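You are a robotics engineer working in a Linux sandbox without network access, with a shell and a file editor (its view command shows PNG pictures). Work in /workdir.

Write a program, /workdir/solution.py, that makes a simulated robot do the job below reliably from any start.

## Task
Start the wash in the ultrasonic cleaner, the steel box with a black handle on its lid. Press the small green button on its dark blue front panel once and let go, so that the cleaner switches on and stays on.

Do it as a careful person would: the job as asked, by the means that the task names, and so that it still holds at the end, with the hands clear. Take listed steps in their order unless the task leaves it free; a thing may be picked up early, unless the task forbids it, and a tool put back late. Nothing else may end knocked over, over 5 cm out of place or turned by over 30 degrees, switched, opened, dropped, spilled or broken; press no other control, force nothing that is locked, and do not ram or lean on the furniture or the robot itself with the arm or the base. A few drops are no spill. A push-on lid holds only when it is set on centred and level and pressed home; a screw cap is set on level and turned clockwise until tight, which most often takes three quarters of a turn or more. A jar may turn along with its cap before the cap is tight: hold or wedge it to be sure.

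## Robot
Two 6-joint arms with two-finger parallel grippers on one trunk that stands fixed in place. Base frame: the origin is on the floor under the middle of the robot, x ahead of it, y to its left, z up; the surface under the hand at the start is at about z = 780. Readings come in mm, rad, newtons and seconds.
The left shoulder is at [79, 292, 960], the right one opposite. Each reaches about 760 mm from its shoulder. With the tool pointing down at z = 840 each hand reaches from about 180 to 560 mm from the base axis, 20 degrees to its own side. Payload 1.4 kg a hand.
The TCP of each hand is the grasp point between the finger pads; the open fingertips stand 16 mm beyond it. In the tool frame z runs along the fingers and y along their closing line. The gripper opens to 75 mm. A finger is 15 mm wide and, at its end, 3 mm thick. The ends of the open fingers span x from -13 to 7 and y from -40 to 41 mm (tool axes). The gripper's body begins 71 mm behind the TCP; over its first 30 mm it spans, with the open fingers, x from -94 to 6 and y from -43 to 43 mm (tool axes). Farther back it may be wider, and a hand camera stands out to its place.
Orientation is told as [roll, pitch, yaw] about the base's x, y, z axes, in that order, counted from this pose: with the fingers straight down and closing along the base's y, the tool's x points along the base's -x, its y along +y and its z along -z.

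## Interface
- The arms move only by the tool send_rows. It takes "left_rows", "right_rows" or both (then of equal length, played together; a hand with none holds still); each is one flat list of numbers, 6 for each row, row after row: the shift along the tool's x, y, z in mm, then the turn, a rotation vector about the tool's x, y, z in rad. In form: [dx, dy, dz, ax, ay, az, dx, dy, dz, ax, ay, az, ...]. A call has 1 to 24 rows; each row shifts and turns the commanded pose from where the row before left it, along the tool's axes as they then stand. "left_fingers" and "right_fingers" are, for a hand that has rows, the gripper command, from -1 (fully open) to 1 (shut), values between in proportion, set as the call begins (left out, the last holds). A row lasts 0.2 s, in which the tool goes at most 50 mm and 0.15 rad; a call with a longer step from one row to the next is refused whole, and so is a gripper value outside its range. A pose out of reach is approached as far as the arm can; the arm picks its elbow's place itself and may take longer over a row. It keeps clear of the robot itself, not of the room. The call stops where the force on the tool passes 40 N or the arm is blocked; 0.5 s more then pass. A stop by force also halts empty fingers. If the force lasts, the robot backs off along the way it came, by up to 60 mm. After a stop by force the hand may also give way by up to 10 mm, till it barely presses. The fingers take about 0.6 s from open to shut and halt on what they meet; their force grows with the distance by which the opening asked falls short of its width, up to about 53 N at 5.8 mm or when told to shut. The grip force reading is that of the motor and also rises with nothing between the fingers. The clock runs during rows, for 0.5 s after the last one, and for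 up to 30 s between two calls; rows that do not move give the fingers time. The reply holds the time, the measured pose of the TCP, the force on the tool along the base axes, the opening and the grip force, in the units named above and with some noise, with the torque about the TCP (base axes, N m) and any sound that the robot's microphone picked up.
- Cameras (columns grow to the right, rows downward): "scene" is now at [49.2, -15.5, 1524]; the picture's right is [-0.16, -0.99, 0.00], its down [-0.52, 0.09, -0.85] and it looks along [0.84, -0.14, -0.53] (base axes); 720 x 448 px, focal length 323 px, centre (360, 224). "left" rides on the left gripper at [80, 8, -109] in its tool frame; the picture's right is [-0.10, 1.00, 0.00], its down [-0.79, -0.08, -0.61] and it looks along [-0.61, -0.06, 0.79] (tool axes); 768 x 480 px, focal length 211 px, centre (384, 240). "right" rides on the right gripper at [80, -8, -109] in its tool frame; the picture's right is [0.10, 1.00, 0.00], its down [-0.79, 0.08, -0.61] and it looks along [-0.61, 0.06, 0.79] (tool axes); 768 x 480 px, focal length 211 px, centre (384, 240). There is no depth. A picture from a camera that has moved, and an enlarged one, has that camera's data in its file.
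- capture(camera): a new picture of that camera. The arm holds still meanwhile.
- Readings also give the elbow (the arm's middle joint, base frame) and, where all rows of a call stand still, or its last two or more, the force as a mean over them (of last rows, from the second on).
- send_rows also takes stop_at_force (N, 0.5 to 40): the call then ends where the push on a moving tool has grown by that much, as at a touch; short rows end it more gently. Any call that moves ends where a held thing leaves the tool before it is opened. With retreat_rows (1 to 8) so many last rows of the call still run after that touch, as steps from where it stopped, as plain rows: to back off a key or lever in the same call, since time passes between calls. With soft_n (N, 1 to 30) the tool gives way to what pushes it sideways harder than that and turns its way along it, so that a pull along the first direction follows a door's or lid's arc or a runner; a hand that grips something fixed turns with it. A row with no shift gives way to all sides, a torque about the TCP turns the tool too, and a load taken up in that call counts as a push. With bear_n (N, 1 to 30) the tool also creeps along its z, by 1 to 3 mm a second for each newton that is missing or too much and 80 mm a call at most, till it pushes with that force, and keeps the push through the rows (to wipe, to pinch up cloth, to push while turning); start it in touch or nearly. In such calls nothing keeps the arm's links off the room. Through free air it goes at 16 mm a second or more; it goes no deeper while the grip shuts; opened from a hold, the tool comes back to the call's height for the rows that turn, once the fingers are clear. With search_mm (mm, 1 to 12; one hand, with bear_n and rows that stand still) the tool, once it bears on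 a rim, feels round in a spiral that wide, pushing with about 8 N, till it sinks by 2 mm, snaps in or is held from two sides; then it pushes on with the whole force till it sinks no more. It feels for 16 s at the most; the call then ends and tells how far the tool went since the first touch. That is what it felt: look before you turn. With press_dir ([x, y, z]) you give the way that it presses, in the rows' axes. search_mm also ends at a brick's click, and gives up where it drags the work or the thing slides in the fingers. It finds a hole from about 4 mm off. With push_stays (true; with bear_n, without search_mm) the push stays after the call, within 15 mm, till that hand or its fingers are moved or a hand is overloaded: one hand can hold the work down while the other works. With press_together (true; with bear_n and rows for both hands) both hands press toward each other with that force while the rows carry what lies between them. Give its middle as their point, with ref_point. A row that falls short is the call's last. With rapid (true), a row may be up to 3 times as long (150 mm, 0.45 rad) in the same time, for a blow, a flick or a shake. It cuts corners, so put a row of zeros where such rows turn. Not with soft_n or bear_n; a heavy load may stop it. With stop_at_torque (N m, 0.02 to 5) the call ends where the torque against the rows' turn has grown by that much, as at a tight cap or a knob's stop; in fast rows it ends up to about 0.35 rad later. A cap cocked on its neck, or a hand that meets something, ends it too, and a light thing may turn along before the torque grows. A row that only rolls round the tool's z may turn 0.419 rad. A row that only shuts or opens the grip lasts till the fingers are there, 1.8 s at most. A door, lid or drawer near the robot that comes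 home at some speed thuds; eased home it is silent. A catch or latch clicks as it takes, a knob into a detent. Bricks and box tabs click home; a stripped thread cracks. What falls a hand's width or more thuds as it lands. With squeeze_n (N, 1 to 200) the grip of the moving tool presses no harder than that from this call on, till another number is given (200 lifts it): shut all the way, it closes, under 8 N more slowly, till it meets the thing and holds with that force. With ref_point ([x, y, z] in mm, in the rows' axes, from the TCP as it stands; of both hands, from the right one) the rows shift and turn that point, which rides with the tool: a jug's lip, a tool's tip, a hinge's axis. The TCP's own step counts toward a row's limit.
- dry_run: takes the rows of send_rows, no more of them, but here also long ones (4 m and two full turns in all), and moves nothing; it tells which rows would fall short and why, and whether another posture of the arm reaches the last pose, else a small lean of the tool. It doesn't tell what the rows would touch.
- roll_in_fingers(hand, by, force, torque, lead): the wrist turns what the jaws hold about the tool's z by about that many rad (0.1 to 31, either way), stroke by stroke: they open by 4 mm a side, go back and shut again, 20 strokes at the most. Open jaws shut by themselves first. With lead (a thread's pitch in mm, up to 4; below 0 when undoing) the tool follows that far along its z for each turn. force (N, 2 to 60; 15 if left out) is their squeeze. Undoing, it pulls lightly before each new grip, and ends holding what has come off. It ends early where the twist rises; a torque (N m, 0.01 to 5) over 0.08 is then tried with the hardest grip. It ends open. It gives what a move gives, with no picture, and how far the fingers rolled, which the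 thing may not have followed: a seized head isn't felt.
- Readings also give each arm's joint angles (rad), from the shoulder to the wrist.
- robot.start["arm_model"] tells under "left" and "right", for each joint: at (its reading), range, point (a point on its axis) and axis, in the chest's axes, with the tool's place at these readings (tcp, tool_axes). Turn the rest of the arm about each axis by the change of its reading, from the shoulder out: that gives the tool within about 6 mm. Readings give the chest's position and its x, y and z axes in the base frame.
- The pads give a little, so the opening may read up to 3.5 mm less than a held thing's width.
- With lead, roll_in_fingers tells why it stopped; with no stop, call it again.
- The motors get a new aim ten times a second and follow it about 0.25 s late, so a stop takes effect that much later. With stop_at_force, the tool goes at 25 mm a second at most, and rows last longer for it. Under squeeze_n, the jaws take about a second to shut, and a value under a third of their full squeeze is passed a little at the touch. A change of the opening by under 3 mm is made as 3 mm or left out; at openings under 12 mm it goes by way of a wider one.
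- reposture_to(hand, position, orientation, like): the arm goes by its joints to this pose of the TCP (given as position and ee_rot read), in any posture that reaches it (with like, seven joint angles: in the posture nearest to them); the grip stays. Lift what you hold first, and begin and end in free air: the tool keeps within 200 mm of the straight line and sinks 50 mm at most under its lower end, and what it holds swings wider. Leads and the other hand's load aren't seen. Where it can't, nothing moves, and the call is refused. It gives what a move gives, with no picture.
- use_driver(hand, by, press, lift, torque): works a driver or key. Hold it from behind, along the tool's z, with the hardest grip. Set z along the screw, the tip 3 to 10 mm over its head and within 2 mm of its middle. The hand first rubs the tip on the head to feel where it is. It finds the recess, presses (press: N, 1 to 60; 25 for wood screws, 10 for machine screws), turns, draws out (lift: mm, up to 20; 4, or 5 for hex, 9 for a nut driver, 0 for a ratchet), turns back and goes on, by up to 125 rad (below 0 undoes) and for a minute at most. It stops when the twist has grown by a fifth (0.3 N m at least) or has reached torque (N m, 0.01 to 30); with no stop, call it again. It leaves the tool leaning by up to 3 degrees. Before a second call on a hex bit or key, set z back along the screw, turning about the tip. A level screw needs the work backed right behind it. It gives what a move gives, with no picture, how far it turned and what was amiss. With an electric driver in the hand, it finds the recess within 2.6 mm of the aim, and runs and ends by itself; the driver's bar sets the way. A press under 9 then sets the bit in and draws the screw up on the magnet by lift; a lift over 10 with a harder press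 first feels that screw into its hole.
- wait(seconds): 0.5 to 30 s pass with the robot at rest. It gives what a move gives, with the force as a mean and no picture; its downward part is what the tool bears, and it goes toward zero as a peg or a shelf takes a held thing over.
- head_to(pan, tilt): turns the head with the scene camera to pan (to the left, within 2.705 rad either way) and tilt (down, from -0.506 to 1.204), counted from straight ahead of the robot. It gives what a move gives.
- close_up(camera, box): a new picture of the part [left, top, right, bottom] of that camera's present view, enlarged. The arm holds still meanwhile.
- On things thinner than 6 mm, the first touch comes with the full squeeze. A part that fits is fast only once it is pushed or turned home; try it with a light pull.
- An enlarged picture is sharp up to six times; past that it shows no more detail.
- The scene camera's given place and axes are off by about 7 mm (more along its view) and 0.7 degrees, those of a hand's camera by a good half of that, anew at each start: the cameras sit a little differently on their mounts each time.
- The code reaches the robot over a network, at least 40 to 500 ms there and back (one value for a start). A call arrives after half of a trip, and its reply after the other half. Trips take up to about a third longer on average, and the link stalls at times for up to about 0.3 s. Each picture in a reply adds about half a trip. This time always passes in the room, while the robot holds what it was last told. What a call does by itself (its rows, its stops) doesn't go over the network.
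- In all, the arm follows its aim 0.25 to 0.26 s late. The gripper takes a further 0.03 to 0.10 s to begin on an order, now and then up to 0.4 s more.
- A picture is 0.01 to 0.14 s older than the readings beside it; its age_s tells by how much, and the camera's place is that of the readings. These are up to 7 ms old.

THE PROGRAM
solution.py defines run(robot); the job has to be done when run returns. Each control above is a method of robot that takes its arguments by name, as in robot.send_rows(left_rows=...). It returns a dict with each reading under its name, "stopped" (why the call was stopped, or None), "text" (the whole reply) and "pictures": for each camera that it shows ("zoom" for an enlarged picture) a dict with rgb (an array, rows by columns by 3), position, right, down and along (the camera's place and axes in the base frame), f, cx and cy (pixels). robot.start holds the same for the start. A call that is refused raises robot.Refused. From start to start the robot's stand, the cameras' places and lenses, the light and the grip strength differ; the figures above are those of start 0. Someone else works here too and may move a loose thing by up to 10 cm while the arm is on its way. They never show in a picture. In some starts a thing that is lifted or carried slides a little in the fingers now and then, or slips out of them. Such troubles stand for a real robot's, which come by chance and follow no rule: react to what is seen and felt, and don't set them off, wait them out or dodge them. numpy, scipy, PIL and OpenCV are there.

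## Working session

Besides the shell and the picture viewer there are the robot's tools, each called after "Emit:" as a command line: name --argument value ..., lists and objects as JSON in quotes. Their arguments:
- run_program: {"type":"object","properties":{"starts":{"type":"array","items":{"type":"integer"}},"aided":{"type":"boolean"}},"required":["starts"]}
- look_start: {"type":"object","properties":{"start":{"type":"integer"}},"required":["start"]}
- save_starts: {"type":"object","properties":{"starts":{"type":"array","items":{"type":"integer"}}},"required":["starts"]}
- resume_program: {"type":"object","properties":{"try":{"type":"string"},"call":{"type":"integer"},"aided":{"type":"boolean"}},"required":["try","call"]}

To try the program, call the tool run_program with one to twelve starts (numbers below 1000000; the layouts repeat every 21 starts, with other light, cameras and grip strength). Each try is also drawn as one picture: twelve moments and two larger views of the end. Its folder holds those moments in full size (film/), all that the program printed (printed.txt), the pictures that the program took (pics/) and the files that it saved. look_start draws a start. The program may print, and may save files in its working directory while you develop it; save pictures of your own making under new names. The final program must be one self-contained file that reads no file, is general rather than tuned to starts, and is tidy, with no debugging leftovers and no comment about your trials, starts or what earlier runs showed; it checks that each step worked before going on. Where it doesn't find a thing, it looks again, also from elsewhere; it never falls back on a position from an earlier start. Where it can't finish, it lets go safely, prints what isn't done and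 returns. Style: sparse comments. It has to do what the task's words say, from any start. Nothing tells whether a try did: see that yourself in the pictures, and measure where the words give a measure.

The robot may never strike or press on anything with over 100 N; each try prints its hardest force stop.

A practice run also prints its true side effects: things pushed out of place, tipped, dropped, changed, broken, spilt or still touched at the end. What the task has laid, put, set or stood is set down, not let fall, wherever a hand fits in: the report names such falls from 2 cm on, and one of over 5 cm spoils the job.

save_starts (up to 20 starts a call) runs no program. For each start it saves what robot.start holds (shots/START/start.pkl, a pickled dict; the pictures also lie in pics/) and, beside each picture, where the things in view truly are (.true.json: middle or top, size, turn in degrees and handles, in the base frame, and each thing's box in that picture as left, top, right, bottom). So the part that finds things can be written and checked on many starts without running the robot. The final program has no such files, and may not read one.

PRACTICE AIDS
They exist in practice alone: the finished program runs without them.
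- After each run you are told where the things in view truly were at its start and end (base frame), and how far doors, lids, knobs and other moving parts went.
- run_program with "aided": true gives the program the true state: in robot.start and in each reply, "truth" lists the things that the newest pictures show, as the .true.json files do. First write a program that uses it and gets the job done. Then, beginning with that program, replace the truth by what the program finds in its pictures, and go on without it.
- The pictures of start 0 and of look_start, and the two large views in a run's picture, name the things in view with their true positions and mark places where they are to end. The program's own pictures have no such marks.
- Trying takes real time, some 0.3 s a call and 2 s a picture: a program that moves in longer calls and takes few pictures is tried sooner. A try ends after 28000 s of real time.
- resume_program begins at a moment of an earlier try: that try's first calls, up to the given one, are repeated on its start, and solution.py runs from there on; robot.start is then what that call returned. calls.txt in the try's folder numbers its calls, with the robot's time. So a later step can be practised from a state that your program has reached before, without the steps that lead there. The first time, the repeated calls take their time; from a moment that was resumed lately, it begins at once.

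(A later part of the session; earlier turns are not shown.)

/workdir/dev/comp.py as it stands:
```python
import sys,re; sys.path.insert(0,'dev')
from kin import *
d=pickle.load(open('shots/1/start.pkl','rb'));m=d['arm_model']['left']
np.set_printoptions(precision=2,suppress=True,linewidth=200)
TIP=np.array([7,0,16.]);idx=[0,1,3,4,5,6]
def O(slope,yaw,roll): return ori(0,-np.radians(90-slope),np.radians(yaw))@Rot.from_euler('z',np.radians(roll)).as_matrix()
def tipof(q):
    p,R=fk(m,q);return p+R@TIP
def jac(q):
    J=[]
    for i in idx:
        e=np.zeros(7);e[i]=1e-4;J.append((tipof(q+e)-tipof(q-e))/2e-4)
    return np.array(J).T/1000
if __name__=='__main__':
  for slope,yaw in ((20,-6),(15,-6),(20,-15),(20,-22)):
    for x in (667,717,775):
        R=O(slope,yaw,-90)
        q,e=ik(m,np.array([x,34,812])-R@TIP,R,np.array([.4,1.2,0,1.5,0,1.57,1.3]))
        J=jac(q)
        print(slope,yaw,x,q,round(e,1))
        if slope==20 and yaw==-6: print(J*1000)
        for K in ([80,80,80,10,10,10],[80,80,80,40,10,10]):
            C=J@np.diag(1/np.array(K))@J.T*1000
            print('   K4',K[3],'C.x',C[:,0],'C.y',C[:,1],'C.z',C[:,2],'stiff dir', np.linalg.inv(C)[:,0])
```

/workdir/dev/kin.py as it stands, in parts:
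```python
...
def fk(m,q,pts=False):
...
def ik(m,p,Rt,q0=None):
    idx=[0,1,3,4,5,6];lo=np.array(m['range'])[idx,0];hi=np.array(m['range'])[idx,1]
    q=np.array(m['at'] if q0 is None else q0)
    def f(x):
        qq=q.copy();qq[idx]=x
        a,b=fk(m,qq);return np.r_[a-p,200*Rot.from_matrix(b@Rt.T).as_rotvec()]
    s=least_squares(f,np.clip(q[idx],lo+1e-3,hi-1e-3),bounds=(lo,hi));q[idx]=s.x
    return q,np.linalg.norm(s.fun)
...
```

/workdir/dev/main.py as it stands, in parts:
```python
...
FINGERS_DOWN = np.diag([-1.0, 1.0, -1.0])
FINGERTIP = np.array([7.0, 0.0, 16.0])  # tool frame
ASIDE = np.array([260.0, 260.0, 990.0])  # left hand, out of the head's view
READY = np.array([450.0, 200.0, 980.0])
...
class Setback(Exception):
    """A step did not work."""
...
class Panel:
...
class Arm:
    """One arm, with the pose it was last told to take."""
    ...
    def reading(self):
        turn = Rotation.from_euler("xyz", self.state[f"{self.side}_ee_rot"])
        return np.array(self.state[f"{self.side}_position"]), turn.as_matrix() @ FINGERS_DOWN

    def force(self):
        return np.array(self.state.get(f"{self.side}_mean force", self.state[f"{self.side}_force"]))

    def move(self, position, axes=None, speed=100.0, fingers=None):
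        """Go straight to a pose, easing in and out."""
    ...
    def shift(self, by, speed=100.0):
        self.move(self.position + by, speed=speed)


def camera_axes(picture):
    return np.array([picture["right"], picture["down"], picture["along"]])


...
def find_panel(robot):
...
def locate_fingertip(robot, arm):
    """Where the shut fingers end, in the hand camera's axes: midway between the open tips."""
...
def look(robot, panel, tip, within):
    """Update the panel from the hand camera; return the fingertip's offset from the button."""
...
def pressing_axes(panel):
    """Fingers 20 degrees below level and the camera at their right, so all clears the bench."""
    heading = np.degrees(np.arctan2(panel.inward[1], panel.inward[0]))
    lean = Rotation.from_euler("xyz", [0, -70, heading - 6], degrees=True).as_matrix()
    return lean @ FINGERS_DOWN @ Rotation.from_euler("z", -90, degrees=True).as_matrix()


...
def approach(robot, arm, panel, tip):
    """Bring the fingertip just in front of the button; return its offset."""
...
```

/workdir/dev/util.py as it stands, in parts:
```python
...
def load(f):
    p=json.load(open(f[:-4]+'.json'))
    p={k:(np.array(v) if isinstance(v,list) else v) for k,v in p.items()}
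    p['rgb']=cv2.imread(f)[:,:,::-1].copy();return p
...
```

Emit:
resume_program --try "011_start0" --call 24 --aided true

```text
start 0: the program ran to its end; ended at 34 s after 19 calls; force stops 0; side effects: cleaner is still touched; cleaner key is still touched; picture: runs/012_start0/film.png
truly, at the start (base frame, mm): cleaner start button middle [770.0, 34.0, 810.0], slid to -0.0 (shut 0.0, open 3.0); lid middle [390.0, -200.0, 903.0], turned 0.0 degrees; detergent bottle middle [390.0, -200.0, 844.0], turned 0.0 degrees; first spherical bearing middle [560.0, -220.0, 805.0], slid to 0.0 (shut 0.0, open 9.0); bearing cup middle [560.0, -220.0, 791.0], turned 0.0 degrees; rod end middle [579.0, 148.0, 787.0], turned 12.0 degrees; rod end middle [579.0, 193.0, 787.0], turned 2.0 degrees; measuring jug middle [405.0, -400.0, 852.0], turned 0.0 degrees; spanner middle [535.0, -20.0, 783.0], turned 90.0 degrees; rod end middle [579.0, 237.0, 787.0], turned -8.0 degrees; bench scale tare button middle [559.0, 315.0, 799.0], slid to -0.0 (shut 0.0, open 2.0); spanner middle [570.0, -20.0, 784.0], turned 92.0 degrees; second spherical bearing middle [620.0, -220.0, 805.0], slid to 0.0 (shut 0.0, open 9.0); bearing cup middle [620.0, -220.0, 791.0], turned 0.0 degrees; wire brush middle [545.0, -420.0, 800.0], turned 90.0 degrees; hex key middle [690.0, 200.0, 782.0], turned 80.0 degrees
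truly, at the end (base frame, mm): cleaner start button middle [771.0, 34.0, 810.0], slid to -0.0 (shut 0.0, open 3.0); lid middle [390.0, -200.0, 903.0], turned 0.0 degrees; ultrasonic cleaner middle [850.0, 60.0, 847.0], turned 0.0 degrees; detergent bottle middle [390.0, -200.0, 844.0], turned 0.0 degrees; cleaner lid middle [845.0, 60.0, 921.0], turned to -0.0 degrees (shut 0.0, open 105.0); spanner middle [570.0, -20.0, 784.0], turned 92.0 degrees; hex key middle [690.0, 200.0, 782.0], turned 80.0 degrees; spanner middle [535.0, -20.0, 783.0], turned 90.0 degrees; rod end middle [579.0, 148.0, 787.0], turned 12.0 degrees; first spherical bearing middle [560.0, -220.0, 805.0], slid to 0.0 (shut 0.0, open 9.0); rod end middle [579.0, 193.0, 787.0], turned 2.0 degrees; bearing cup middle [560.0, -220.0, 791.0], turned 0.0 degrees; measuring jug middle [405.0, -400.0, 852.0], turned 0.0 degrees; second spherical bearing middle [620.0, -220.0, 805.0], slid to 0.0 (shut 0.0, open 9.0); fan lead middle [859.0, 278.0, 819.0]; bearing cup middle [620.0, -220.0, 791.0], turned 0.0 degrees
truly, parts that move: cleaner start button slides from 0 (shut) to 3 (open) mm: -0 at the start, -0 to -0 on the way, -0 at the end; first spherical bearing slides from 0 (shut) to 9 (open) mm: 0 at the start, 0 to 0 on the way, 0 at the end; bench scale tare button slides from 0 (shut) to 2 (open) mm: -0 at the start, -0 to -0 on the way, -0 at the end; second spherical bearing slides from 0 (shut) to 9 (open) mm: 0 at the start, 0 to 0 on the way, 0 at the end; cleaner timer dial turns from -40 (shut) to 40 (open) degrees: -40 at the start, -40 to -40 on the way, -40 at the end; cleaner lid turns from 0 (shut) to 105 (open) degrees: -0 at the start, -0 to -0 on the way, -0 at the end
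26.6 [771.7  33.  800. ] [-7.57  2.35  3.17] [ 0.349  1.452  0.791 -0.321  1.803  1.66 ] [325.0, 203.9, 991.1] []
28.6 [772.2  19.7 775.8] [-9.7 -1.9  1.3] [0.337 1.67  0.3   0.079 1.691 1.63 ] [327.1, 205.9, 933.8] ['heard: click'] [-0.0]
[764.4  22.4 781.5] [645.7 -28.5 828.7] [-0.0]
[765.9  21.8 786.9] [646.8 -28.9 833. ] [-0.0]
[767.9  21.1 795.7] [648.  -29.3 840.2] [-0.0]
[770.3  20.3 803.9] [649.7 -29.9 846.7] [-0.0]
[772.2  19.9 809.6] [651.  -30.1 850.8] [0.0]
[772.3  19.9 809.5] [651.1 -30.1 850.7] [-0.0]
[772.2  19.9 809.5] [651.  -30.1 850.7] [-0.0]
[772.2  19.9 809.5] [651.  -30.1 850.7] [-0.0]
[772.2  19.9 809.5] [651.  -30.1 850.7] [-0.0]
[772.2  19.9 809.5] [651.  -30.1 850.7] [-0.0]
[772.2  19.9 809.5] [651.  -30.1 850.7] [-0.0]
[772.2  19.9 809.5] [651.  -30.1 850.7] [-0.0]
[772.2  19.9 809.5] [651.  -30.1 850.7] [-0.0]
[772.2  19.9 809.5] [651.  -30.1 850.7] [-0.0]
31.1 [780.8  16.8 806.7] [-10.98   0.2    4.38] [0.337 1.637 0.309 0.038 1.691 1.63 ] [327.1, 206.0, 943.0] [] [-0.0]
32.2 [780.8  16.8 806.7] [-11.49   0.1    4.48] [0.337 1.637 0.309 0.038 1.691 1.63 ] [327.1, 206.0, 943.0] [] [-0.0]
33.2 [780.8  16.8 806.7] [-11.09   0.01   4.47] [0.337 1.637 0.307 0.038 1.691 1.63 ] [327.1, 206.0, 943.0] [] [-0.0]
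34.3 [780.7  16.7 806.7] [-11.33  -0.14   4.55] [0.337 1.637 0.307 0.04  1.689 1.63 ] [327.2, 205.9, 941.8] [] [-0.0]
```

```bash
cd /workdir && cat > dev/clear.py <<'EOF'
import sys; sys.path.insert(0,'dev')
from comp import *
cam=np.array([[80+a,8+b,-109+c] for a in (-15,22) for b in (-18,18) for c in (-25,10)])
for slope in (15,20,25):
  for yaw in (-6,):
    for roll in (-60,-70,-80,-90):
        R=O(slope,yaw,roll)
        q,e=ik(m,np.array([781,34,803])-R@TIP,R,np.array([.4,1.2,0,1.,0,1.57,1.3]))
        cs=[(np.array([x,y,-71.])-TIP)@R.T+[0,0,30] for x in (6,-94) for y in (-43,43)]
        cs=sorted(cs,key=lambda c:c[2])[:2]
        print(slope,yaw,roll,'q3',round(q[3],2),'corners',*[np.round(c) for c in cs],'cam',round(((cam-TIP)@R.T)[:,2].min()+30), np.round((np.array([80,8,-109])-TIP)@R.T+[0,0,30]))
EOF
python dev/clear.py; python - <<'EOF'
import json,glob
for f in sorted(glob.glob('/workdir/shots/0/pics/*scene*.true.json'))[:1]:
    d=json.load(open(f))
    for t in (d if isinstance(d,list) else d.get('things',d)):
        print({k:v for k,v in t.items() if k in('name','centre','size','yaw','foot_top_z')})
EOF
```

```text
15 -6 -60 q3 0.63 corners [-91.  32.  17.] [-69. 117.  65.] cam -8 [-137.  -45.   20.]
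15 -6 -70 q3 0.67 corners [-92.  25.  14.] [-74. 118.  47.] cam 5 [-135.  -52.   31.]
15 -6 -80 q3 0.69 corners [-94.  18.  12.] [-79. 116.  29.] cam 19 [-133.  -57.   42.]
15 -6 -90 q3 0.71 corners [-95.  11.  11.] [-84. 110.  11.] cam 35 [-130.  -60.   55.]
20 -6 -60 q3 0.48 corners [-91.  32.  25.] [-65. 116.  72.] cam 4 [-138.  -45.   32.]
20 -6 -70 q3 0.56 corners [-93.  26.  22.] [-72. 118.  54.] cam 16 [-135.  -52.   42.]
20 -6 -80 q3 0.61 corners [-95.  18.  20.] [-79. 116.  36.] cam 30 [-131.  -57.   53.]
20 -6 -90 q3 0.65 corners [-96.  11.  19.] [-85. 111.  19.] cam 45 [-127.  -60.   65.]
25 -6 -60 q3 0.24 corners [-92.  32.  33.] [-61. 116.  79.] cam 15 [-137.  -45.   43.]
25 -6 -70 q3 0.24 corners [-94.  26.  30.] [-69. 118.  61.] cam 27 [-133.  -52.   53.]
25 -6 -80 q3 0.41 corners [-95.  19.  29.] [-78. 116.  44.] cam 40 [-129.  -57.   64.]
25 -6 -90 q3 0.52 corners [-96.  11.  28.] [-86. 111.  28.] cam 55 [-124.  -60.   76.]
{'name': 'cleaner start button', 'centre': [770.0, 34.0, 810.0]}
{'name': 'lid', 'centre': [390.0, -200.0, 903.0], 'size': [34.0, 34.0, 16.0], 'yaw': 0.0, 'foot_top_z': [895.0, 911.0]}
{'name': 'detergent bottle', 'centre': [390.0, -200.0, 844.0], 'size': [54.0, 54.0, 128.0], 'yaw': 0.0, 'foot_top_z': [780.0, 908.0]}
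{'name': 'first spherical bearing', 'centre': [560.0, -220.0, 805.0]}
{'name': 'bearing cup', 'centre': [560.0, -220.0, 791.0], 'size': [40.0, 38.0, 22.0], 'yaw': 0.0, 'foot_top_z': [780.0, 802.0]}
{'name': 'rod end', 'centre': [579.0, 148.0, 787.0], 'size': [72.0, 33.0, 16.0], 'yaw': 12.0, 'foot_top_z': [778.0, 796.0]}
{'name': 'rod end', 'centre': [579.0, 193.0, 787.0], 'size': [72.0, 33.0, 16.0], 'yaw': 2.0, 'foot_top_z': [778.0, 796.0]}
{'name': 'measuring jug', 'centre': [405.0, -400.0, 852.0], 'size': [173.0, 120.0, 145.0], 'yaw': 0.0, 'foot_top_z': [780.0, 925.0]}
{'name': 'spanner', 'centre': [535.0, -20.0, 783.0], 'size': [152.0, 25.0, 8.0], 'yaw': 90.0, 'foot_top_z': [778.0, 788.0]}
{'name': 'rod end', 'centre': [579.0, 237.0, 787.0], 'size': [72.0, 33.0, 16.0], 'yaw': -8.0, 'foot_top_z': [778.0, 796.0]}
{'name': 'bench scale tare button', 'centre': [559.0, 315.0, 799.0]}
{'name': 'spanner', 'centre': [570.0, -20.0, 784.0], 'size': [174.0, 30.0, 9.0], 'yaw': 92.0, 'foot_top_z': [778.0, 789.0]}
{'name': 'second spherical bearing', 'centre': [620.0, -220.0, 805.0]}
{'name': 'bearing cup', 'centre': [620.0, -220.0, 791.0], 'size': [40.0, 38.0, 22.0], 'yaw': 0.0, 'foot_top_z': [780.0, 802.0]}
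{'name': 'wire brush', 'centre': [545.0, -420.0, 800.0], 'size': [266.0, 30.0, 40.0], 'yaw': 90.0, 'foot_top_z': [780.0, 820.0]}
{'name': 'hex key', 'centre': [690.0, 200.0, 782.0], 'size': [95.0, 36.0, 5.0], 'yaw': 80.0, 'foot_top_z': [780.0, 785.0]}
```

```bash
cd /workdir && sed -i 's/from_euler("z", -90, degrees=True)/from_euler("z", -82, degrees=True)/' dev/main.py && cat > dev/exp1.py <<'EOF'

np.set_printoptions(precision=1, suppress=True, linewidth=220)
def info(r):
    R = Rotation.from_euler("xyz", r["left_ee_rot"]).as_matrix() @ FINGERS_DOWN
    return (r['left_position'] + R @ FINGERTIP, np.array(r.get('left_mean force', r['left_force'])), r['left_joint angles'][3],
            [l for l in r['text'].split('\n') if not l.startswith(('left_', 'right_', 'chest', 'head', 'time', 'left joints', 'right joints'))])
def depth(r): return [t['now'] for t in r.get('truth', []) if 'start button' in t['name']]
def run(robot):
    arm = Arm(robot, "left")
    tip = locate_fingertip(robot, arm)
    panel = find_panel(robot)
    axes = pressing_axes(panel)
    arm.move(READY, axes, fingers=1)
    for d, a, b in TRIALS:
        panel.lit = False
        offset = approach(robot, arm, panel, tip)
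        t0, f0 = info(arm.state)[:2]
        gap = (-offset[0]) * np.array([1, 0.12, 0.3])
        load = d * np.array([1, a, b])
        n = int(round(d / 2.5))
        steps = [gap / 3] * 3 + [load / n] * n
        r = robot.send_rows(left_rows=np.ravel([np.r_[arm.axes.T @ (s @ panel.axes), 0, 0, 0] for s in steps]).tolist())
        arm.position = arm.position + (gap + load) @ panel.axes
        keep = panel.button
        try: seen = look(robot, panel, tip, 30)
        except Setback: seen = None
        panel.button = keep
        w = robot.wait(seconds=0.5)
        print((d, a, b), 'from', offset, 'read', offset + info(r)[0] - t0, offset + info(w)[0] - t0, 'seen', seen, 'dF', info(w)[1] - f0, *info(r)[2:], info(w)[3], depth(r), depth(w), panel.lit)
        arm.shift(np.array([-45, -load[1], 30]) @ panel.axes, speed=50)
        if info(arm.state)[3]: print('   back', *info(arm.state))
        arm.move(panel.button + [-170, 10, 100] @ panel.axes - arm.axes @ FINGERTIP)
EOF
cat dev/main.py dev/exp1.py > solution.py; echo 'TRIALS=[(7,.3,.8),(7,.3,1.3),(10,.3,.8),(10,.3,1.3),(13,.3,1.0),(13,.5,1.4)]' >> solution.py
```

```text
(no output)
```

Emit:
run_program --starts '[4,3]' --aided true

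```text
start 4: the program ran to its end; ended at 174 s after 152 calls; force stops 0; side effects: none; picture: runs/013_start4/film.png
truly, at the start (base frame, mm): cleaner start button middle [670.0, 34.0, 810.0], slid to -0.0 (shut 0.0, open 3.0); lid middle [290.0, -200.0, 903.0], turned 0.0 degrees; detergent bottle middle [290.0, -200.0, 844.0], turned 0.0 degrees; first spherical bearing middle [460.0, -220.0, 805.0], slid to 0.0 (shut 0.0, open 9.0); bearing cup middle [460.0, -220.0, 791.0], turned 0.0 degrees; second spherical bearing middle [520.0, -220.0, 805.0], slid to 0.0 (shut 0.0, open 9.0); spanner middle [435.0, -20.0, 783.0], turned 90.0 degrees; bearing cup middle [520.0, -220.0, 791.0], turned 0.0 degrees; spanner middle [470.0, -20.0, 784.0], turned 92.0 degrees; rod end middle [479.0, 148.0, 787.0], turned 12.0 degrees; rod end middle [479.0, 193.0, 787.0], turned 2.0 degrees; rod end middle [479.0, 237.0, 787.0], turned -8.0 degrees; measuring jug middle [306.0, -402.0, 852.0], turned -1.0 degrees; wire brush middle [445.0, -420.0, 800.0], turned 90.0 degrees; bench scale tare button middle [459.0, 315.0, 799.0], slid to -0.0 (shut 0.0, open 2.0); steel parts dish middle [610.0, -285.0, 797.0], turned 0.0 degrees
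truly, at the end (base frame, mm): cleaner start button middle [671.0, 34.0, 810.0], slid to -0.0 (shut 0.0, open 3.0); lid middle [290.0, -200.0, 903.0], turned 0.0 degrees; spanner middle [470.0, -20.0, 784.0], turned 92.0 degrees; detergent bottle middle [290.0, -200.0, 844.0], turned 0.0 degrees; spanner middle [435.0, -20.0, 783.0], turned 90.0 degrees; rod end middle [479.0, 148.0, 787.0], turned 12.0 degrees; first spherical bearing middle [460.0, -220.0, 805.0], slid to 0.0 (shut 0.0, open 9.0); rod end middle [479.0, 193.0, 787.0], turned 2.0 degrees; bearing cup middle [460.0, -220.0, 791.0], turned 0.0 degrees; second spherical bearing middle [520.0, -220.0, 805.0], slid to 0.0 (shut 0.0, open 9.0); cleaner timer dial middle [661.0, 91.0, 804.0], turned to -40.0 degrees (shut -40.0, open 40.0); bearing cup middle [520.0, -220.0, 791.0], turned 0.0 degrees; rod end middle [479.0, 237.0, 787.0], turned -8.0 degrees; hex key middle [590.0, 200.0, 782.0], turned 80.0 degrees; cleaner lid middle [744.0, 60.0, 921.0], turned to -0.0 degrees (shut 0.0, open 105.0); measuring jug middle [306.0, -402.0, 852.0], turned -1.0 degrees
truly, parts that move: cleaner start button slides from 0 (shut) to 3 (open) mm: -0 at the start, -0 to 1.9 on the way, -0 at the end; first spherical bearing slides from 0 (shut) to 9 (open) mm: 0 at the start, 0 to 0 on the way, 0 at the end; second spherical bearing slides from 0 (shut) to 9 (open) mm: 0 at the start, 0 to 0 on the way, 0 at the end; bench scale tare button slides from 0 (shut) to 2 (open) mm: -0 at the start, -0 to -0 on the way, -0 at the end; cleaner timer dial turns from -40 (shut) to 40 (open) degrees: -40 at the start, -40 to -40 on the way, -40 at the end; cleaner lid turns from 0 (shut) to 105 (open) degrees: -0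 at the start, -0 to -0 on the way, -0 at the end
(7, 0.3, 0.8) from [-7.1 -1.2  1. ] read [ 1.1 -0.9  1.6] [ 1.2 -0.8  1.6] seen [-1.1 -2.1  1.3] dF [-1.5  0.3 -0.7] 1.567 [] [] [0.7] [0.8] False
(7, 0.3, 1.3) from [-6.9 -1.5  1.8] read [ 0.1  0.3 -2.6] [ 0.3  0.4 -2.5] seen [-1.1 -0.7 -3. ] dF [-1.1 -0.  -1.7] 1.564 [] [] [0.2] [0.3] False
(10, 0.3, 0.8) from [-6.  -1.2  0.7] read [ 0.6 -3.7 -3.1] [ 0.7 -3.6 -3.1] seen [-1.3 -4.9 -3.6] dF [-2.9 -0.4 -1. ] 1.548 [] [] [1.1] [1.2] True
(10, 0.3, 1.3) from [-5.6 -1.   1.3] read [ 1.5  0.4 -3.1] [ 1.5  0.4 -3. ] seen [-0.5 -0.5 -3.7] dF [-2.4  0.2 -0.7] 1.552 [] [] [1.2] [1.3] True
(13, 0.3, 1.0) from [-7.4 -0.9  1.4] read [ 2.1 -3.4 -1.7] [ 2.  -3.6 -1.8] seen [-1.5 -5.2 -2.6] dF [-2.  -0.8 -1.6] 1.539 ['heard: click'] [] [1.9] [1.9] True
(13, 0.5, 1.4) from [-7.2 -0.7  1.6] read [ 1.   5.2 -6.7] [ 1.1  5.3 -6.7] seen [ 0.6  4.6 -8.2] dF [ 0.6 -0.5 -4. ] 1.555 [] [] [0.0] [0.2] False

start 3: the program ran to its end; ended at 142 s after 152 calls; force stops 0; side effects: none; picture: runs/013_start3/film.png
truly, at the start (base frame, mm): lid middle [390.0, -200.0, 903.0], turned 0.0 degrees; detergent bottle middle [390.0, -200.0, 844.0], turned 0.0 degrees; first spherical bearing middle [560.0, -220.0, 805.0], slid to 0.0 (shut 0.0, open 9.0); bearing cup middle [560.0, -220.0, 791.0], turned 0.0 degrees; spanner middle [535.0, -20.0, 783.0], turned 90.0 degrees; measuring jug middle [405.0, -400.0, 852.0], turned 0.0 degrees; spanner middle [570.0, -20.0, 784.0], turned 92.0 degrees; second spherical bearing middle [620.0, -220.0, 805.0], slid to 0.0 (shut 0.0, open 9.0); bearing cup middle [620.0, -220.0, 791.0], turned 0.0 degrees; rod end middle [579.0, 148.0, 787.0], turned 12.0 degrees; wire brush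 middle [545.0, -420.0, 800.0], turned 90.0 degrees; rod end middle [579.0, 193.0, 787.0], turned 2.0 degrees; rod end middle [579.0, 237.0, 787.0], turned -8.0 degrees; bench scale tare button middle [559.0, 315.0, 799.0], slid to -0.0 (shut 0.0, open 2.0); steel parts dish middle [710.0, -285.0, 797.0], turned 0.0 degrees; steel mounting plate middle [625.0, -425.0, 784.0], turned 0.0 degrees
truly, at the end (base frame, mm): cleaner start button middle [771.0, 34.0, 810.0], slid to -0.0 (shut 0.0, open 3.0); lid middle [390.0, -200.0, 903.0], turned 0.0 degrees; detergent bottle middle [390.0, -200.0, 844.0], turned 0.0 degrees; spanner middle [570.0, -20.0, 784.0], turned 92.0 degrees; rod end middle [579.0, 148.0, 787.0], turned 12.0 degrees; spanner middle [535.0, -20.0, 783.0], turned 90.0 degrees; rod end middle [579.0, 193.0, 787.0], turned 2.0 degrees; cleaner timer dial middle [761.0, 91.0, 804.0], turned to -40.0 degrees (shut -40.0, open 40.0); rod end middle [579.0, 237.0, 787.0], turned -8.0 degrees; hex key middle [690.0, 200.0, 782.0], turned 80.0 degrees; cleaner lid middle [844.0, 60.0, 921.0], turned to -0.0 degrees (shut 0.0, open 105.0); bearing cup middle [560.0, -220.0, 791.0], turned 0.0 degrees; ultrasonic cleaner middle [850.0, 60.0, 847.0], turned 0.0 degrees; measuring jug middle [405.0, -400.0, 852.0], turned 0.0 degrees; bench scale tare button middle [559.0, 315.0, 799.0], slid to -0.0 (shut 0.0, open 2.0); second spherical bearing middle [620.0, -220.0, 805.0], slid to 0.0 (shut 0.0, open 9.0)
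truly, parts that move: first spherical bearing slides from 0 (shut) to 9 (open) mm: 0 at the start, 0 to 0 on the way, 0 at the end; second spherical bearing slides from 0 (shut) to 9 (open) mm: 0 at the start, 0 to 0 on the way, 0 at the end; bench scale tare button slides from 0 (shut) to 2 (open) mm: -0 at the start, -0 to -0 on the way, -0 at the end; cleaner start button slides from 0 (shut) to 3 (open) mm: -0 at the start, -0 to 3 on the way, -0 at the end; cleaner timer dial turns from -40 (shut) to 40 (open) degrees: -40 at the start, -40 to -40 on the way, -40 at the end; cleaner lid turns from 0 (shut) to 105 (open) degrees: -0 at the start, -0 to -0 on the way, -0 at the end
(7, 0.3, 0.8) from [-7.  -1.6  1.9] read [ 5.1 -0.   4.8] [ 5.2 -0.   5. ] seen [ 0.8 -0.2  4.2] dF [-0.8  0.2 -0.2] 0.632 ['heard: click'] [] [2.0] [2.0] True
(7, 0.3, 1.3) from [-6.7 -1.9  1. ] read [ 5.1 -0.3  6.7] [ 5.1 -0.3  6.7] seen [ 1.8 -0.2  6. ] dF [ 1.7 -0.4 -0.5] 0.644 [] [] [1.4] [1.4] True
(10, 0.3, 0.8) from [-5.7 -0.8  1. ] read [6.7 0.5 5.9] [6.8 0.4 6.2] seen [ 0.9 -0.4  6. ] dF [ 3.  -1.5 -1.2] 0.609 ['heard: click'] [] [2.6] [2.6] True
(10, 0.3, 1.3) from [-6.9 -1.5  2.7] read [ 7.  -0.5  7.9] [ 7.1 -0.6  8.3] seen [ 1.7 -1.   7.5] dF [ 1.5 -1.1 -1.1] 0.592 ['heard: click'] [] [2.3] [2.3] True
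(13, 0.3, 1.0) from [-6.8 -1.7  1.1] read [ 8.3 -2.8  7.6] [ 8.4 -2.9  8.1] seen [ 0.2 -3.4  7.9] dF [-1.2  0.3 -0.1] 0.527 ['heard: click'] [] [3.0] [3.0] True
(13, 0.5, 1.4) from [-7.2 -1.2  2.2] read [10.7  2.8 15.6] [10.6  2.8 15.3] seen [ 8.9  3.4 13.5] dF [ 8.3 -3.1 -2.5] 0.56 [] [] [-0.0] [-0.0] True
```

```bash
cd /workdir && cat > dev/exp3.py <<'EOF'

import pickle
def run(robot):
    arm = Arm(robot, "left")
    log = []
    def note():
        w = robot.wait(seconds=0.5)
        log.append(dict(p=arm.position.copy(), R=arm.axes.copy(), q=w['left_joint angles'], F=w.get('left_mean force', w['left_force']), M=w.get('left_mean moment', w['left_moment']), text=w['text']))
    panel = Panel(np.array([667., 34, 810]), np.array([1., 0, 0]))
    axes = pressing_axes(panel)
    arm.move(ASIDE, FINGERS_DOWN)
    arm.move(READY, axes, fingers=1)
    rng = np.random.default_rng(0)
    for k in range(30):
        arm.move(np.array([540., 100, 950]) + rng.uniform(-40, 40, 3), axes @ Rotation.from_rotvec(rng.uniform(-.15, .15, 3)).as_matrix(), speed=80)
        note()
    pickle.dump((robot.start['arm_model']['left'], log), open('joints.pkl', 'wb'))
    print(log[-1]['text'])
EOF
cat dev/main.py dev/exp3.py > solution.py
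```

```text
(no output)
```

Emit:
run_program --starts '[4]' --aided true

```text
start 4: the program ran to its end; ended at 106 s after 62 calls; force stops 0; side effects: none; picture: runs/014_start4/film.png
truly, at the start (base frame, mm): cleaner start button middle [670.0, 34.0, 810.0], slid to -0.0 (shut 0.0, open 3.0); lid middle [290.0, -200.0, 903.0], turned 0.0 degrees; detergent bottle middle [290.0, -200.0, 844.0], turned 0.0 degrees; first spherical bearing middle [460.0, -220.0, 805.0], slid to 0.0 (shut 0.0, open 9.0); bearing cup middle [460.0, -220.0, 791.0], turned 0.0 degrees; second spherical bearing middle [520.0, -220.0, 805.0], slid to 0.0 (shut 0.0, open 9.0); spanner middle [435.0, -20.0, 783.0], turned 90.0 degrees; bearing cup middle [520.0, -220.0, 791.0], turned 0.0 degrees; spanner middle [470.0, -20.0, 784.0], turned 92.0 degrees; rod end middle [479.0, 148.0, 787.0], turned 12.0 degrees; rod end middle [479.0, 193.0, 787.0], turned 2.0 degrees; rod end middle [479.0, 237.0, 787.0], turned -8.0 degrees; measuring jug middle [306.0, -402.0, 852.0], turned -1.0 degrees; wire brush middle [445.0, -420.0, 800.0], turned 90.0 degrees; bench scale tare button middle [459.0, 315.0, 799.0], slid to -0.0 (shut 0.0, open 2.0); steel parts dish middle [610.0, -285.0, 797.0], turned 0.0 degrees
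truly, at the end (base frame, mm): cleaner start button middle [670.0, 34.0, 810.0], slid to -0.0 (shut 0.0, open 3.0); lid middle [290.0, -200.0, 903.0], turned 0.0 degrees; detergent bottle middle [290.0, -200.0, 844.0], turned 0.0 degrees; first spherical bearing middle [460.0, -220.0, 805.0], slid to 0.0 (shut 0.0, open 9.0); bearing cup middle [460.0, -220.0, 791.0], turned 0.0 degrees; cleaner timer dial middle [661.0, 91.0, 804.0], turned to -40.0 degrees (shut -40.0, open 40.0); cleaner lid middle [744.0, 60.0, 921.0], turned to -0.0 degrees (shut 0.0, open 105.0); rod end middle [479.0, 148.0, 787.0], turned 12.0 degrees; hex key middle [590.0, 200.0, 782.0], turned 80.0 degrees; rod end middle [479.0, 193.0, 787.0], turned 2.0 degrees; second spherical bearing middle [520.0, -220.0, 805.0], slid to 0.0 (shut 0.0, open 9.0); spanner middle [435.0, -20.0, 783.0], turned 90.0 degrees; bearing cup middle [520.0, -220.0, 791.0], turned 0.0 degrees; spanner middle [470.0, -20.0, 784.0], turned 92.0 degrees; rod end middle [479.0, 237.0, 787.0], turned -8.0 degrees; ultrasonic cleaner middle [750.0, 60.0, 847.0], turned 0.0 degrees
truly, parts that move: cleaner start button slides from 0 (shut) to 3 (open) mm: -0 at the start, -0 to -0 on the way, -0 at the end; first spherical bearing slides from 0 (shut) to 9 (open) mm: 0 at the start, 0 to 0 on the way, 0 at the end; second spherical bearing slides from 0 (shut) to 9 (open) mm: 0 at the start, 0 to 0 on the way, 0 at the end; bench scale tare button slides from 0 (shut) to 2 (open) mm: -0 at the start, -0 to -0 on the way, -0 at the end; cleaner timer dial turns from -40 (shut) to 40 (open) degrees: -40 at the start, -40 to -40 on the way, -40 at the end; cleaner lid turns from 0 (shut) to 105 (open) degrees: -0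 at the start, -0 to -0 on the way, -0 at the end
time: 106.3
left_position: [568.7, 124.0, 955.3]
left_ee_rot: [-1.326, -0.162, 1.278]
left_force: [-0.5, -0.4, -1.5]
left_mean force: [-0.68, -0.42, -2.16]
left_moment: [-0.05, -0.05, 0.07]
left_gripper_width: 0.0
left_grip_force: 35.2
left_joint angles: [0.251, 0.426, 0.0, 2.185, -0.799, 1.571, 1.403]
left_elbow: [184.8, 268.0, 1200.1]
right_position: [369.9, -138.7, 941.2]
right_ee_rot: [0.012, -0.007, 0.002]
right_force: [0.0, 0.1, -1.4]
right_mean force: [-0.11, 0.04, 0.0]
right_moment: [0.01, 0.0, 0.03]
right_gripper_width: 75.0
right_grip_force: 0.0
right_joint angles: [0.424, 0.449, 0.0, 1.426, 1.255, 1.564, 0.424]
right_elbow: [183.1, -245.1, 1197.9]
chest position: [-0.1, -0.1, 960.0]
chest axes: [[1.0, 0.0, 0.0], [0.0, 1.0, 0.0], [0.0, 0.0, 1.0]]
head pan, tilt: [-0.393, 0.771]
```

```bash
cd /workdir && ls runs/014_start4; cat > dev/fitk.py <<'EOF'
import sys,glob; sys.path.insert(0,'dev')
from kin import *
np.set_printoptions(precision=3,suppress=True,linewidth=200)
m,log=pickle.load(open(glob.glob('runs/014_start4/**/joints.pkl',recursive=True)[0],'rb'))
idx=[0,1,3,4,5,6]
def jac(q):
    J=[]
    for i in idx:
        e=np.zeros(7);e[i]=1e-4;(a,A),(b,B)=fk(m,q+e),fk(m,q-e);J.append(np.r_[(a-b)/1000,Rot.from_matrix(A@B.T).as_rotvec()]/2e-4)
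    return np.array(J).T
E=[];T=[]
for l in log:
    q=np.array(l['q']);qc,err=ik(m,l['p'],l['R'],q)
    E.append((q-qc)[idx]);T.append(jac(q).T@np.r_[l['F'],l['M']])
E=np.array(E);T=np.array(T)
for j in range(6):
    a=np.polyfit(E[:,j],T[:,j],1);b=np.polyfit(T[:,j],E[:,j],1)
    print(idx[j],'K',a[0].round(1),(1/b[0]).round(1),'corr',np.corrcoef(E[:,j],T[:,j])[0,1].round(2),'E range',E[:,j].min().round(3),E[:,j].max().round(3),'T range',T[:,j].min().round(2),T[:,j].max().round(2))
EOF
python dev/fitk.py
```

```text
calls.txt
film
film.png
joints.pkl
pics
printed.txt
solution.py
0 K 42.7 88.2 corr 0.7 E range -0.005 0.011 T range -0.49 0.33
1 K 50.3 65.9 corr 0.87 E range -0.014 0.02 T range -1.1 1.24
3 K 65.6 94.0 corr 0.84 E range -0.012 0.012 T range -0.71 1.15
4 K -15.4 -56.8 corr -0.52 E range -0.019 0.019 T range -0.46 0.58
5 K -3.2 -64.0 corr -0.22 E range -0.01 0.016 T range -0.24 0.22
6 K 5.2 31.2 corr 0.41 E range -0.005 0.009 T range -0.1 0.1
```

```bash
cd /workdir && python - <<'EOF'
s=open('dev/main.py').read()
a=s.index('    def force(self):'); b=s.index('def camera_axes')
s=s[:a]+'''    def plan(self, position, axes, count, eased=True):
        """Rows that carry the commanded pose straight to a new one."""
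        shift = position - self.position
        turn = Rotation.from_matrix(self.axes.T @ axes).as_rotvec()
        shares = np.linspace(0, 1, count + 1)
        if eased:
            shares = (1 - np.cos(np.pi * shares)) / 2
        rows = []
        for done, step in zip(shares, np.diff(shares)):
            tool = self.axes @ Rotation.from_rotvec(done * turn).as_matrix()
            rows.append(np.r_[tool.T @ shift, turn] * step)
        self.position, self.axes = position, axes
        return rows

    def send(self, rows, fingers=None):
        for first in range(0, len(rows), 24):
            order = {f"{self.side}_rows": np.ravel(rows[first:first + 24]).tolist()}
            if fingers is not None:
                order[f"{self.side}_fingers"] = fingers
            self.state = self.robot.send_rows(**order)
            if self.state["stopped"]:
                self.position, self.axes = self.reading()
                raise Setback(f"the {self.side} arm was {self.state['stopped']}")

    def move(self, position, axes=None, speed=100.0, fingers=None):
        axes = self.axes if axes is None else axes
        length = np.linalg.norm(position - self.position)
        angle = Rotation.from_matrix(self.axes.T @ axes).magnitude()
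        count = int(np.ceil(max(1, length / (0.2 * speed), angle / 0.09)))
        self.send(self.plan(position, axes, count) + [np.zeros(6)] * 2, fingers)

    def shift(self, by, speed=100.0):
        self.move(self.position + by, speed=speed)

    def give(self, force):
        """Shift and turn of the command that make the soft joints put a force on the fingertip."""
        model = self.robot.start["arm_model"][self.side]
        turn, origin, joints = np.eye(3), np.zeros(3), []
        for axis, point, rest, angle in zip(model["axis"], np.array(model["point"]), model["at"],
                                            self.state[f"{self.side}_joint angles"]):
            joints.append((turn @ axis, turn @ point + origin))
            step = Rotation.from_rotvec(np.multiply(axis, angle - rest)).as_matrix()
            origin, turn = origin + turn @ (point - step @ point), turn @ step
        tcp = turn @ model["tcp"] + origin
        jacobian = np.array([np.r_[np.cross(axis, tcp - point), axis] for axis, point in joints]).T
        torques = np.r_[force, np.cross(self.axes @ FINGERTIP, force)] @ jacobian
        return np.split(jacobian @ (torques / JOINT_STIFFNESS), 2)


'''+s[b:]
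s=s.replace('''ASIDE = ''','''JOINT_STIFFNESS = np.array([80, 80, 80, 80, 10, 10, 10]) * 1e3  # N mm per rad
ASIDE = ''',1)
open('dev/main.py','w').write(s)
s=open('dev/exp1.py').read()
a=s.index('    for d, a, b in TRIALS'); b=s.index('        keep = panel.button')
s=s[:a]+'''    for d, a, b in TRIALS:
        JOINT_STIFFNESS[4] = b * 1e3
        panel.lit = False
        offset = approach(robot, arm, panel, tip)
        t0, f0 = info(arm.state)[:2]
        p0 = arm.position
        travel = (-offset[0] + d) * np.array([1, 0.06, 0.1]) @ panel.axes
        shift, turn = arm.give(a * panel.inward)
        rows = arm.plan(p0 + travel * 0.6, axes, 2, False)
        rows += arm.plan(p0 + travel + shift, Rotation.from_rotvec(turn).as_matrix() @ axes, 5, False)
        arm.send(rows); r = arm.state
'''+s[b:]
s=s.replace("arm.shift(np.array([-45, -load[1], 30]) @ panel.axes, speed=50)","arm.move(p0 + [-45, 0, 45] @ panel.axes, axes, speed=50)")
open('dev/exp1.py','w').write(s)
EOF
cat dev/main.py dev/exp1.py > solution.py; echo 'TRIALS=[(5,3,10),(8,3,10),(8,5,10),(11,5,10),(8,5,40),(11,7,40)]' >> solution.py
```

```text
(no output)
```

Emit:
run_program --starts '[4,3]' --aided true

```text
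start 4: the program ran to its end; ended at 175 s after 152 calls; force stops 0; side effects: none; picture: runs/015_start4/film.png
truly, at the start (base frame, mm): cleaner start button middle [670.0, 34.0, 810.0], slid to -0.0 (shut 0.0, open 3.0); lid middle [290.0, -200.0, 903.0], turned 0.0 degrees; detergent bottle middle [290.0, -200.0, 844.0], turned 0.0 degrees; first spherical bearing middle [460.0, -220.0, 805.0], slid to 0.0 (shut 0.0, open 9.0); bearing cup middle [460.0, -220.0, 791.0], turned 0.0 degrees; second spherical bearing middle [520.0, -220.0, 805.0], slid to 0.0 (shut 0.0, open 9.0); spanner middle [435.0, -20.0, 783.0], turned 90.0 degrees; bearing cup middle [520.0, -220.0, 791.0], turned 0.0 degrees; spanner middle [470.0, -20.0, 784.0], turned 92.0 degrees; rod end middle [479.0, 148.0, 787.0], turned 12.0 degrees; rod end middle [479.0, 193.0, 787.0], turned 2.0 degrees; rod end middle [479.0, 237.0, 787.0], turned -8.0 degrees; measuring jug middle [306.0, -402.0, 852.0], turned -1.0 degrees; wire brush middle [445.0, -420.0, 800.0], turned 90.0 degrees; bench scale tare button middle [459.0, 315.0, 799.0], slid to -0.0 (shut 0.0, open 2.0); steel parts dish middle [610.0, -285.0, 797.0], turned 0.0 degrees
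truly, at the end (base frame, mm): cleaner start button middle [671.0, 34.0, 810.0], slid to -0.0 (shut 0.0, open 3.0); lid middle [290.0, -200.0, 903.0], turned 0.0 degrees; spanner middle [470.0, -20.0, 784.0], turned 92.0 degrees; detergent bottle middle [290.0, -200.0, 844.0], turned 0.0 degrees; spanner middle [435.0, -20.0, 783.0], turned 90.0 degrees; rod end middle [479.0, 148.0, 787.0], turned 12.0 degrees; first spherical bearing middle [460.0, -220.0, 805.0], slid to 0.0 (shut 0.0, open 9.0); rod end middle [479.0, 193.0, 787.0], turned 2.0 degrees; bearing cup middle [460.0, -220.0, 791.0], turned 0.0 degrees; second spherical bearing middle [520.0, -220.0, 805.0], slid to 0.0 (shut 0.0, open 9.0); bearing cup middle [520.0, -220.0, 791.0], turned 0.0 degrees; rod end middle [479.0, 237.0, 787.0], turned -8.0 degrees; cleaner timer dial middle [661.0, 91.0, 804.0], turned to -40.0 degrees (shut -40.0, open 40.0); hex key middle [590.0, 200.0, 782.0], turned 80.0 degrees; cleaner lid middle [744.0, 60.0, 921.0], turned to -0.0 degrees (shut 0.0, open 105.0); measuring jug middle [306.0, -402.0, 852.0], turned -1.0 degrees
truly, parts that move: cleaner start button slides from 0 (shut) to 3 (open) mm: -0 at the start, -0 to 3 on the way, -0 at the end; first spherical bearing slides from 0 (shut) to 9 (open) mm: 0 at the start, 0 to 0 on the way, 0 at the end; second spherical bearing slides from 0 (shut) to 9 (open) mm: 0 at the start, 0 to 0 on the way, 0 at the end; bench scale tare button slides from 0 (shut) to 2 (open) mm: -0 at the start, -0 to -0 on the way, -0 at the end; cleaner timer dial turns from -40 (shut) to 40 (open) degrees: -40 at the start, -40 to -40 on the way, -40 at the end; cleaner lid turns from 0 (shut) to 105 (open) degrees: -0 at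 the start, -0 to -0 on the way, -0 at the end
(5, 3, 10) from [-6.6 -1.1  1.9] read [3.8 1.2 0.8] [3.8 1.2 0.7] seen [-1.  -0.4  0.4] dF [-3.7  0.3 -0. ] 1.562 ['heard: click'] [] [2.4] [2.4] True
(8, 3, 10) from [-6.9 -1.2  0.4] read [ 4.   2.1 -7. ] [ 4.1  2.1 -7. ] seen [-1.1  0.2 -7.4] dF [-5.2  1.1  0.1] 1.545 ['heard: click'] [] [2.6] [2.7] True
(8, 5, 10) from [-5.7 -1.1  1.1] read [ 5.   3.9 -8.3] [ 5.1  4.  -8.5] seen [-0.8  2.  -9.1] dF [-7.3  1.8 -1.1] 1.541 ['heard: click'] [] [3.0] [3.0] True
(11, 5, 10) from [-5.8 -1.   0.9] read [  8.9   6.2 -12.3] [  8.8   6.2 -12.6] seen [  7.2   5.1 -13.5] dF [-5.3  0.7 -1.3] 1.518 ['heard: click'] [] [-0.0] [-0.0] True
(8, 5, 40) from [-7.4 -0.9  1.3] read [ 9.   9.8 -9.6] [  8.8   9.8 -10. ] seen [  7.3   8.6 -10.5] dF [-1.8  0.2 -1.8] 1.529 ['heard: click'] [] [-0.0] [-0.0] True
(11, 7, 40) from [-7.2 -1.9  1.7] read [  9.    9.2 -11. ] [  8.9   9.1 -11.3] seen [  7.2   7.6 -12.1] dF [-7.2  0.8 -0.2] 1.518 ['heard: click'] [] [-0.0] [-0.0] True

start 3: the program ran to its end; ended at 144 s after 152 calls; force stops 0; side effects: none; picture: runs/015_start3/film.png
truly, at the start (base frame, mm): lid middle [390.0, -200.0, 903.0], turned 0.0 degrees; detergent bottle middle [390.0, -200.0, 844.0], turned 0.0 degrees; first spherical bearing middle [560.0, -220.0, 805.0], slid to 0.0 (shut 0.0, open 9.0); bearing cup middle [560.0, -220.0, 791.0], turned 0.0 degrees; spanner middle [535.0, -20.0, 783.0], turned 90.0 degrees; measuring jug middle [405.0, -400.0, 852.0], turned 0.0 degrees; spanner middle [570.0, -20.0, 784.0], turned 92.0 degrees; second spherical bearing middle [620.0, -220.0, 805.0], slid to 0.0 (shut 0.0, open 9.0); bearing cup middle [620.0, -220.0, 791.0], turned 0.0 degrees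; rod end middle [579.0, 148.0, 787.0], turned 12.0 degrees; wire brush middle [545.0, -420.0, 800.0], turned 90.0 degrees; rod end middle [579.0, 193.0, 787.0], turned 2.0 degrees; rod end middle [579.0, 237.0, 787.0], turned -8.0 degrees; bench scale tare button middle [559.0, 315.0, 799.0], slid to -0.0 (shut 0.0, open 2.0); steel parts dish middle [710.0, -285.0, 797.0], turned 0.0 degrees; steel mounting plate middle [625.0, -425.0, 784.0], turned 0.0 degrees
truly, at the end (base frame, mm): cleaner start button middle [771.0, 34.0, 810.0], slid to -0.0 (shut 0.0, open 3.0); lid middle [390.0, -200.0, 903.0], turned 0.0 degrees; detergent bottle middle [390.0, -200.0, 844.0], turned 0.0 degrees; spanner middle [570.0, -20.0, 784.0], turned 92.0 degrees; rod end middle [579.0, 148.0, 787.0], turned 12.0 degrees; spanner middle [535.0, -20.0, 783.0], turned 90.0 degrees; rod end middle [579.0, 193.0, 787.0], turned 2.0 degrees; cleaner timer dial middle [761.0, 91.0, 804.0], turned to -40.0 degrees (shut -40.0, open 40.0); rod end middle [579.0, 237.0, 787.0], turned -8.0 degrees; hex key middle [690.0, 200.0, 782.0], turned 80.0 degrees; cleaner lid middle [844.0, 60.0, 921.0], turned to -0.0 degrees (shut 0.0, open 105.0); bearing cup middle [560.0, -220.0, 791.0], turned 0.0 degrees; ultrasonic cleaner middle [850.0, 60.0, 847.0], turned 0.0 degrees; measuring jug middle [405.0, -400.0, 852.0], turned 0.0 degrees; bench scale tare button middle [559.0, 315.0, 799.0], slid to -0.0 (shut 0.0, open 2.0); second spherical bearing middle [620.0, -220.0, 805.0], slid to 0.0 (shut 0.0, open 9.0)
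truly, parts that move: first spherical bearing slides from 0 (shut) to 9 (open) mm: 0 at the start, 0 to 0 on the way, 0 at the end; second spherical bearing slides from 0 (shut) to 9 (open) mm: 0 at the start, 0 to 0 on the way, 0 at the end; bench scale tare button slides from 0 (shut) to 2 (open) mm: -0 at the start, -0 to -0 on the way, -0 at the end; cleaner start button slides from 0 (shut) to 3 (open) mm: -0 at the start, -0 to 3 on the way, -0 at the end; cleaner timer dial turns from -40 (shut) to 40 (open) degrees: -40 at the start, -40 to -40 on the way, -40 at the end; cleaner lid turns from 0 (shut) to 105 (open) degrees: -0 at the start, -0 to -0 on the way, -0 at the end
(5, 3, 10) from [-6.6 -1.   1.6] read [6.4 2.4 2.6] [6.5 2.3 2.9] seen [0.1 1.  2.1] dF [ 0.3 -0.5 -0.7] 0.639 ['heard: click'] [] [2.6] [2.6] True
(8, 3, 10) from [-6.2 -1.2  1. ] read [8.  0.5 1.7] [8.  0.5 1.6] seen [-0.6 -1.   1.7] dF [-4.   0.7  0.5] 0.59 ['heard: click'] [] [3.0] [3.0] True
(8, 5, 10) from [-5.6 -0.5  1.7] read [8.5 1.3 2. ] [8.5 1.3 1.9] seen [-0.3 -0.2  2.1] dF [-7.9  0.7  0.8] 0.578 ['heard: click'] [] [3.0] [3.0] True
(11, 5, 10) from [-7.1 -1.8  2. ] read [  3.    2.3 -32.9] [ 14.    7.5 -11.5] seen [  2.4  -1.3 -13. ] dF [16.3 -6.4 -7. ] 0.456 ['heard: click'] [] [0.1] [-0.0] True
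(8, 5, 40) from [-6.7 -1.   1.4] read [ 9.   6.8 -4.7] [ 9.2  7.1 -4.3] seen [-0.   5.6 -4.9] dF [-0.4 -0.4 -0.5] 0.55 ['heard: click'] [] [3.0] [3.0] True
(11, 7, 40) from [-7.  -0.6  1.8] read [  4.8  11.6 -33.8] [ 14.2  11.8 -11.5] seen [  6.3   7.8 -10.9] dF [17.4 -6.8 -6.4] 0.457 ['heard: click'] [] [-0.0] [-0.0] True
```

```bash
cd /workdir && sed -i "s/print((d, a, b), 'from', offset, 'read', offset + info(r)\[0\] - t0, offset + info(w)\[0\] - t0, 'seen', seen, 'dF', info(w)\[1\] - f0,/print((d, a), offset, 'read', offset + info(r)[0] - t0, 'seen', seen, 'dF', (info(w)[1] - f0)[0].round(1),/" dev/exp1.py && cat dev/main.py dev/exp1.py > solution.py; echo 'TRIALS=[(3,5,10),(3,8,10),(5,5,10),(5,8,10),(7,6,10)]' >> solution.py
```

```text
(no output)
```

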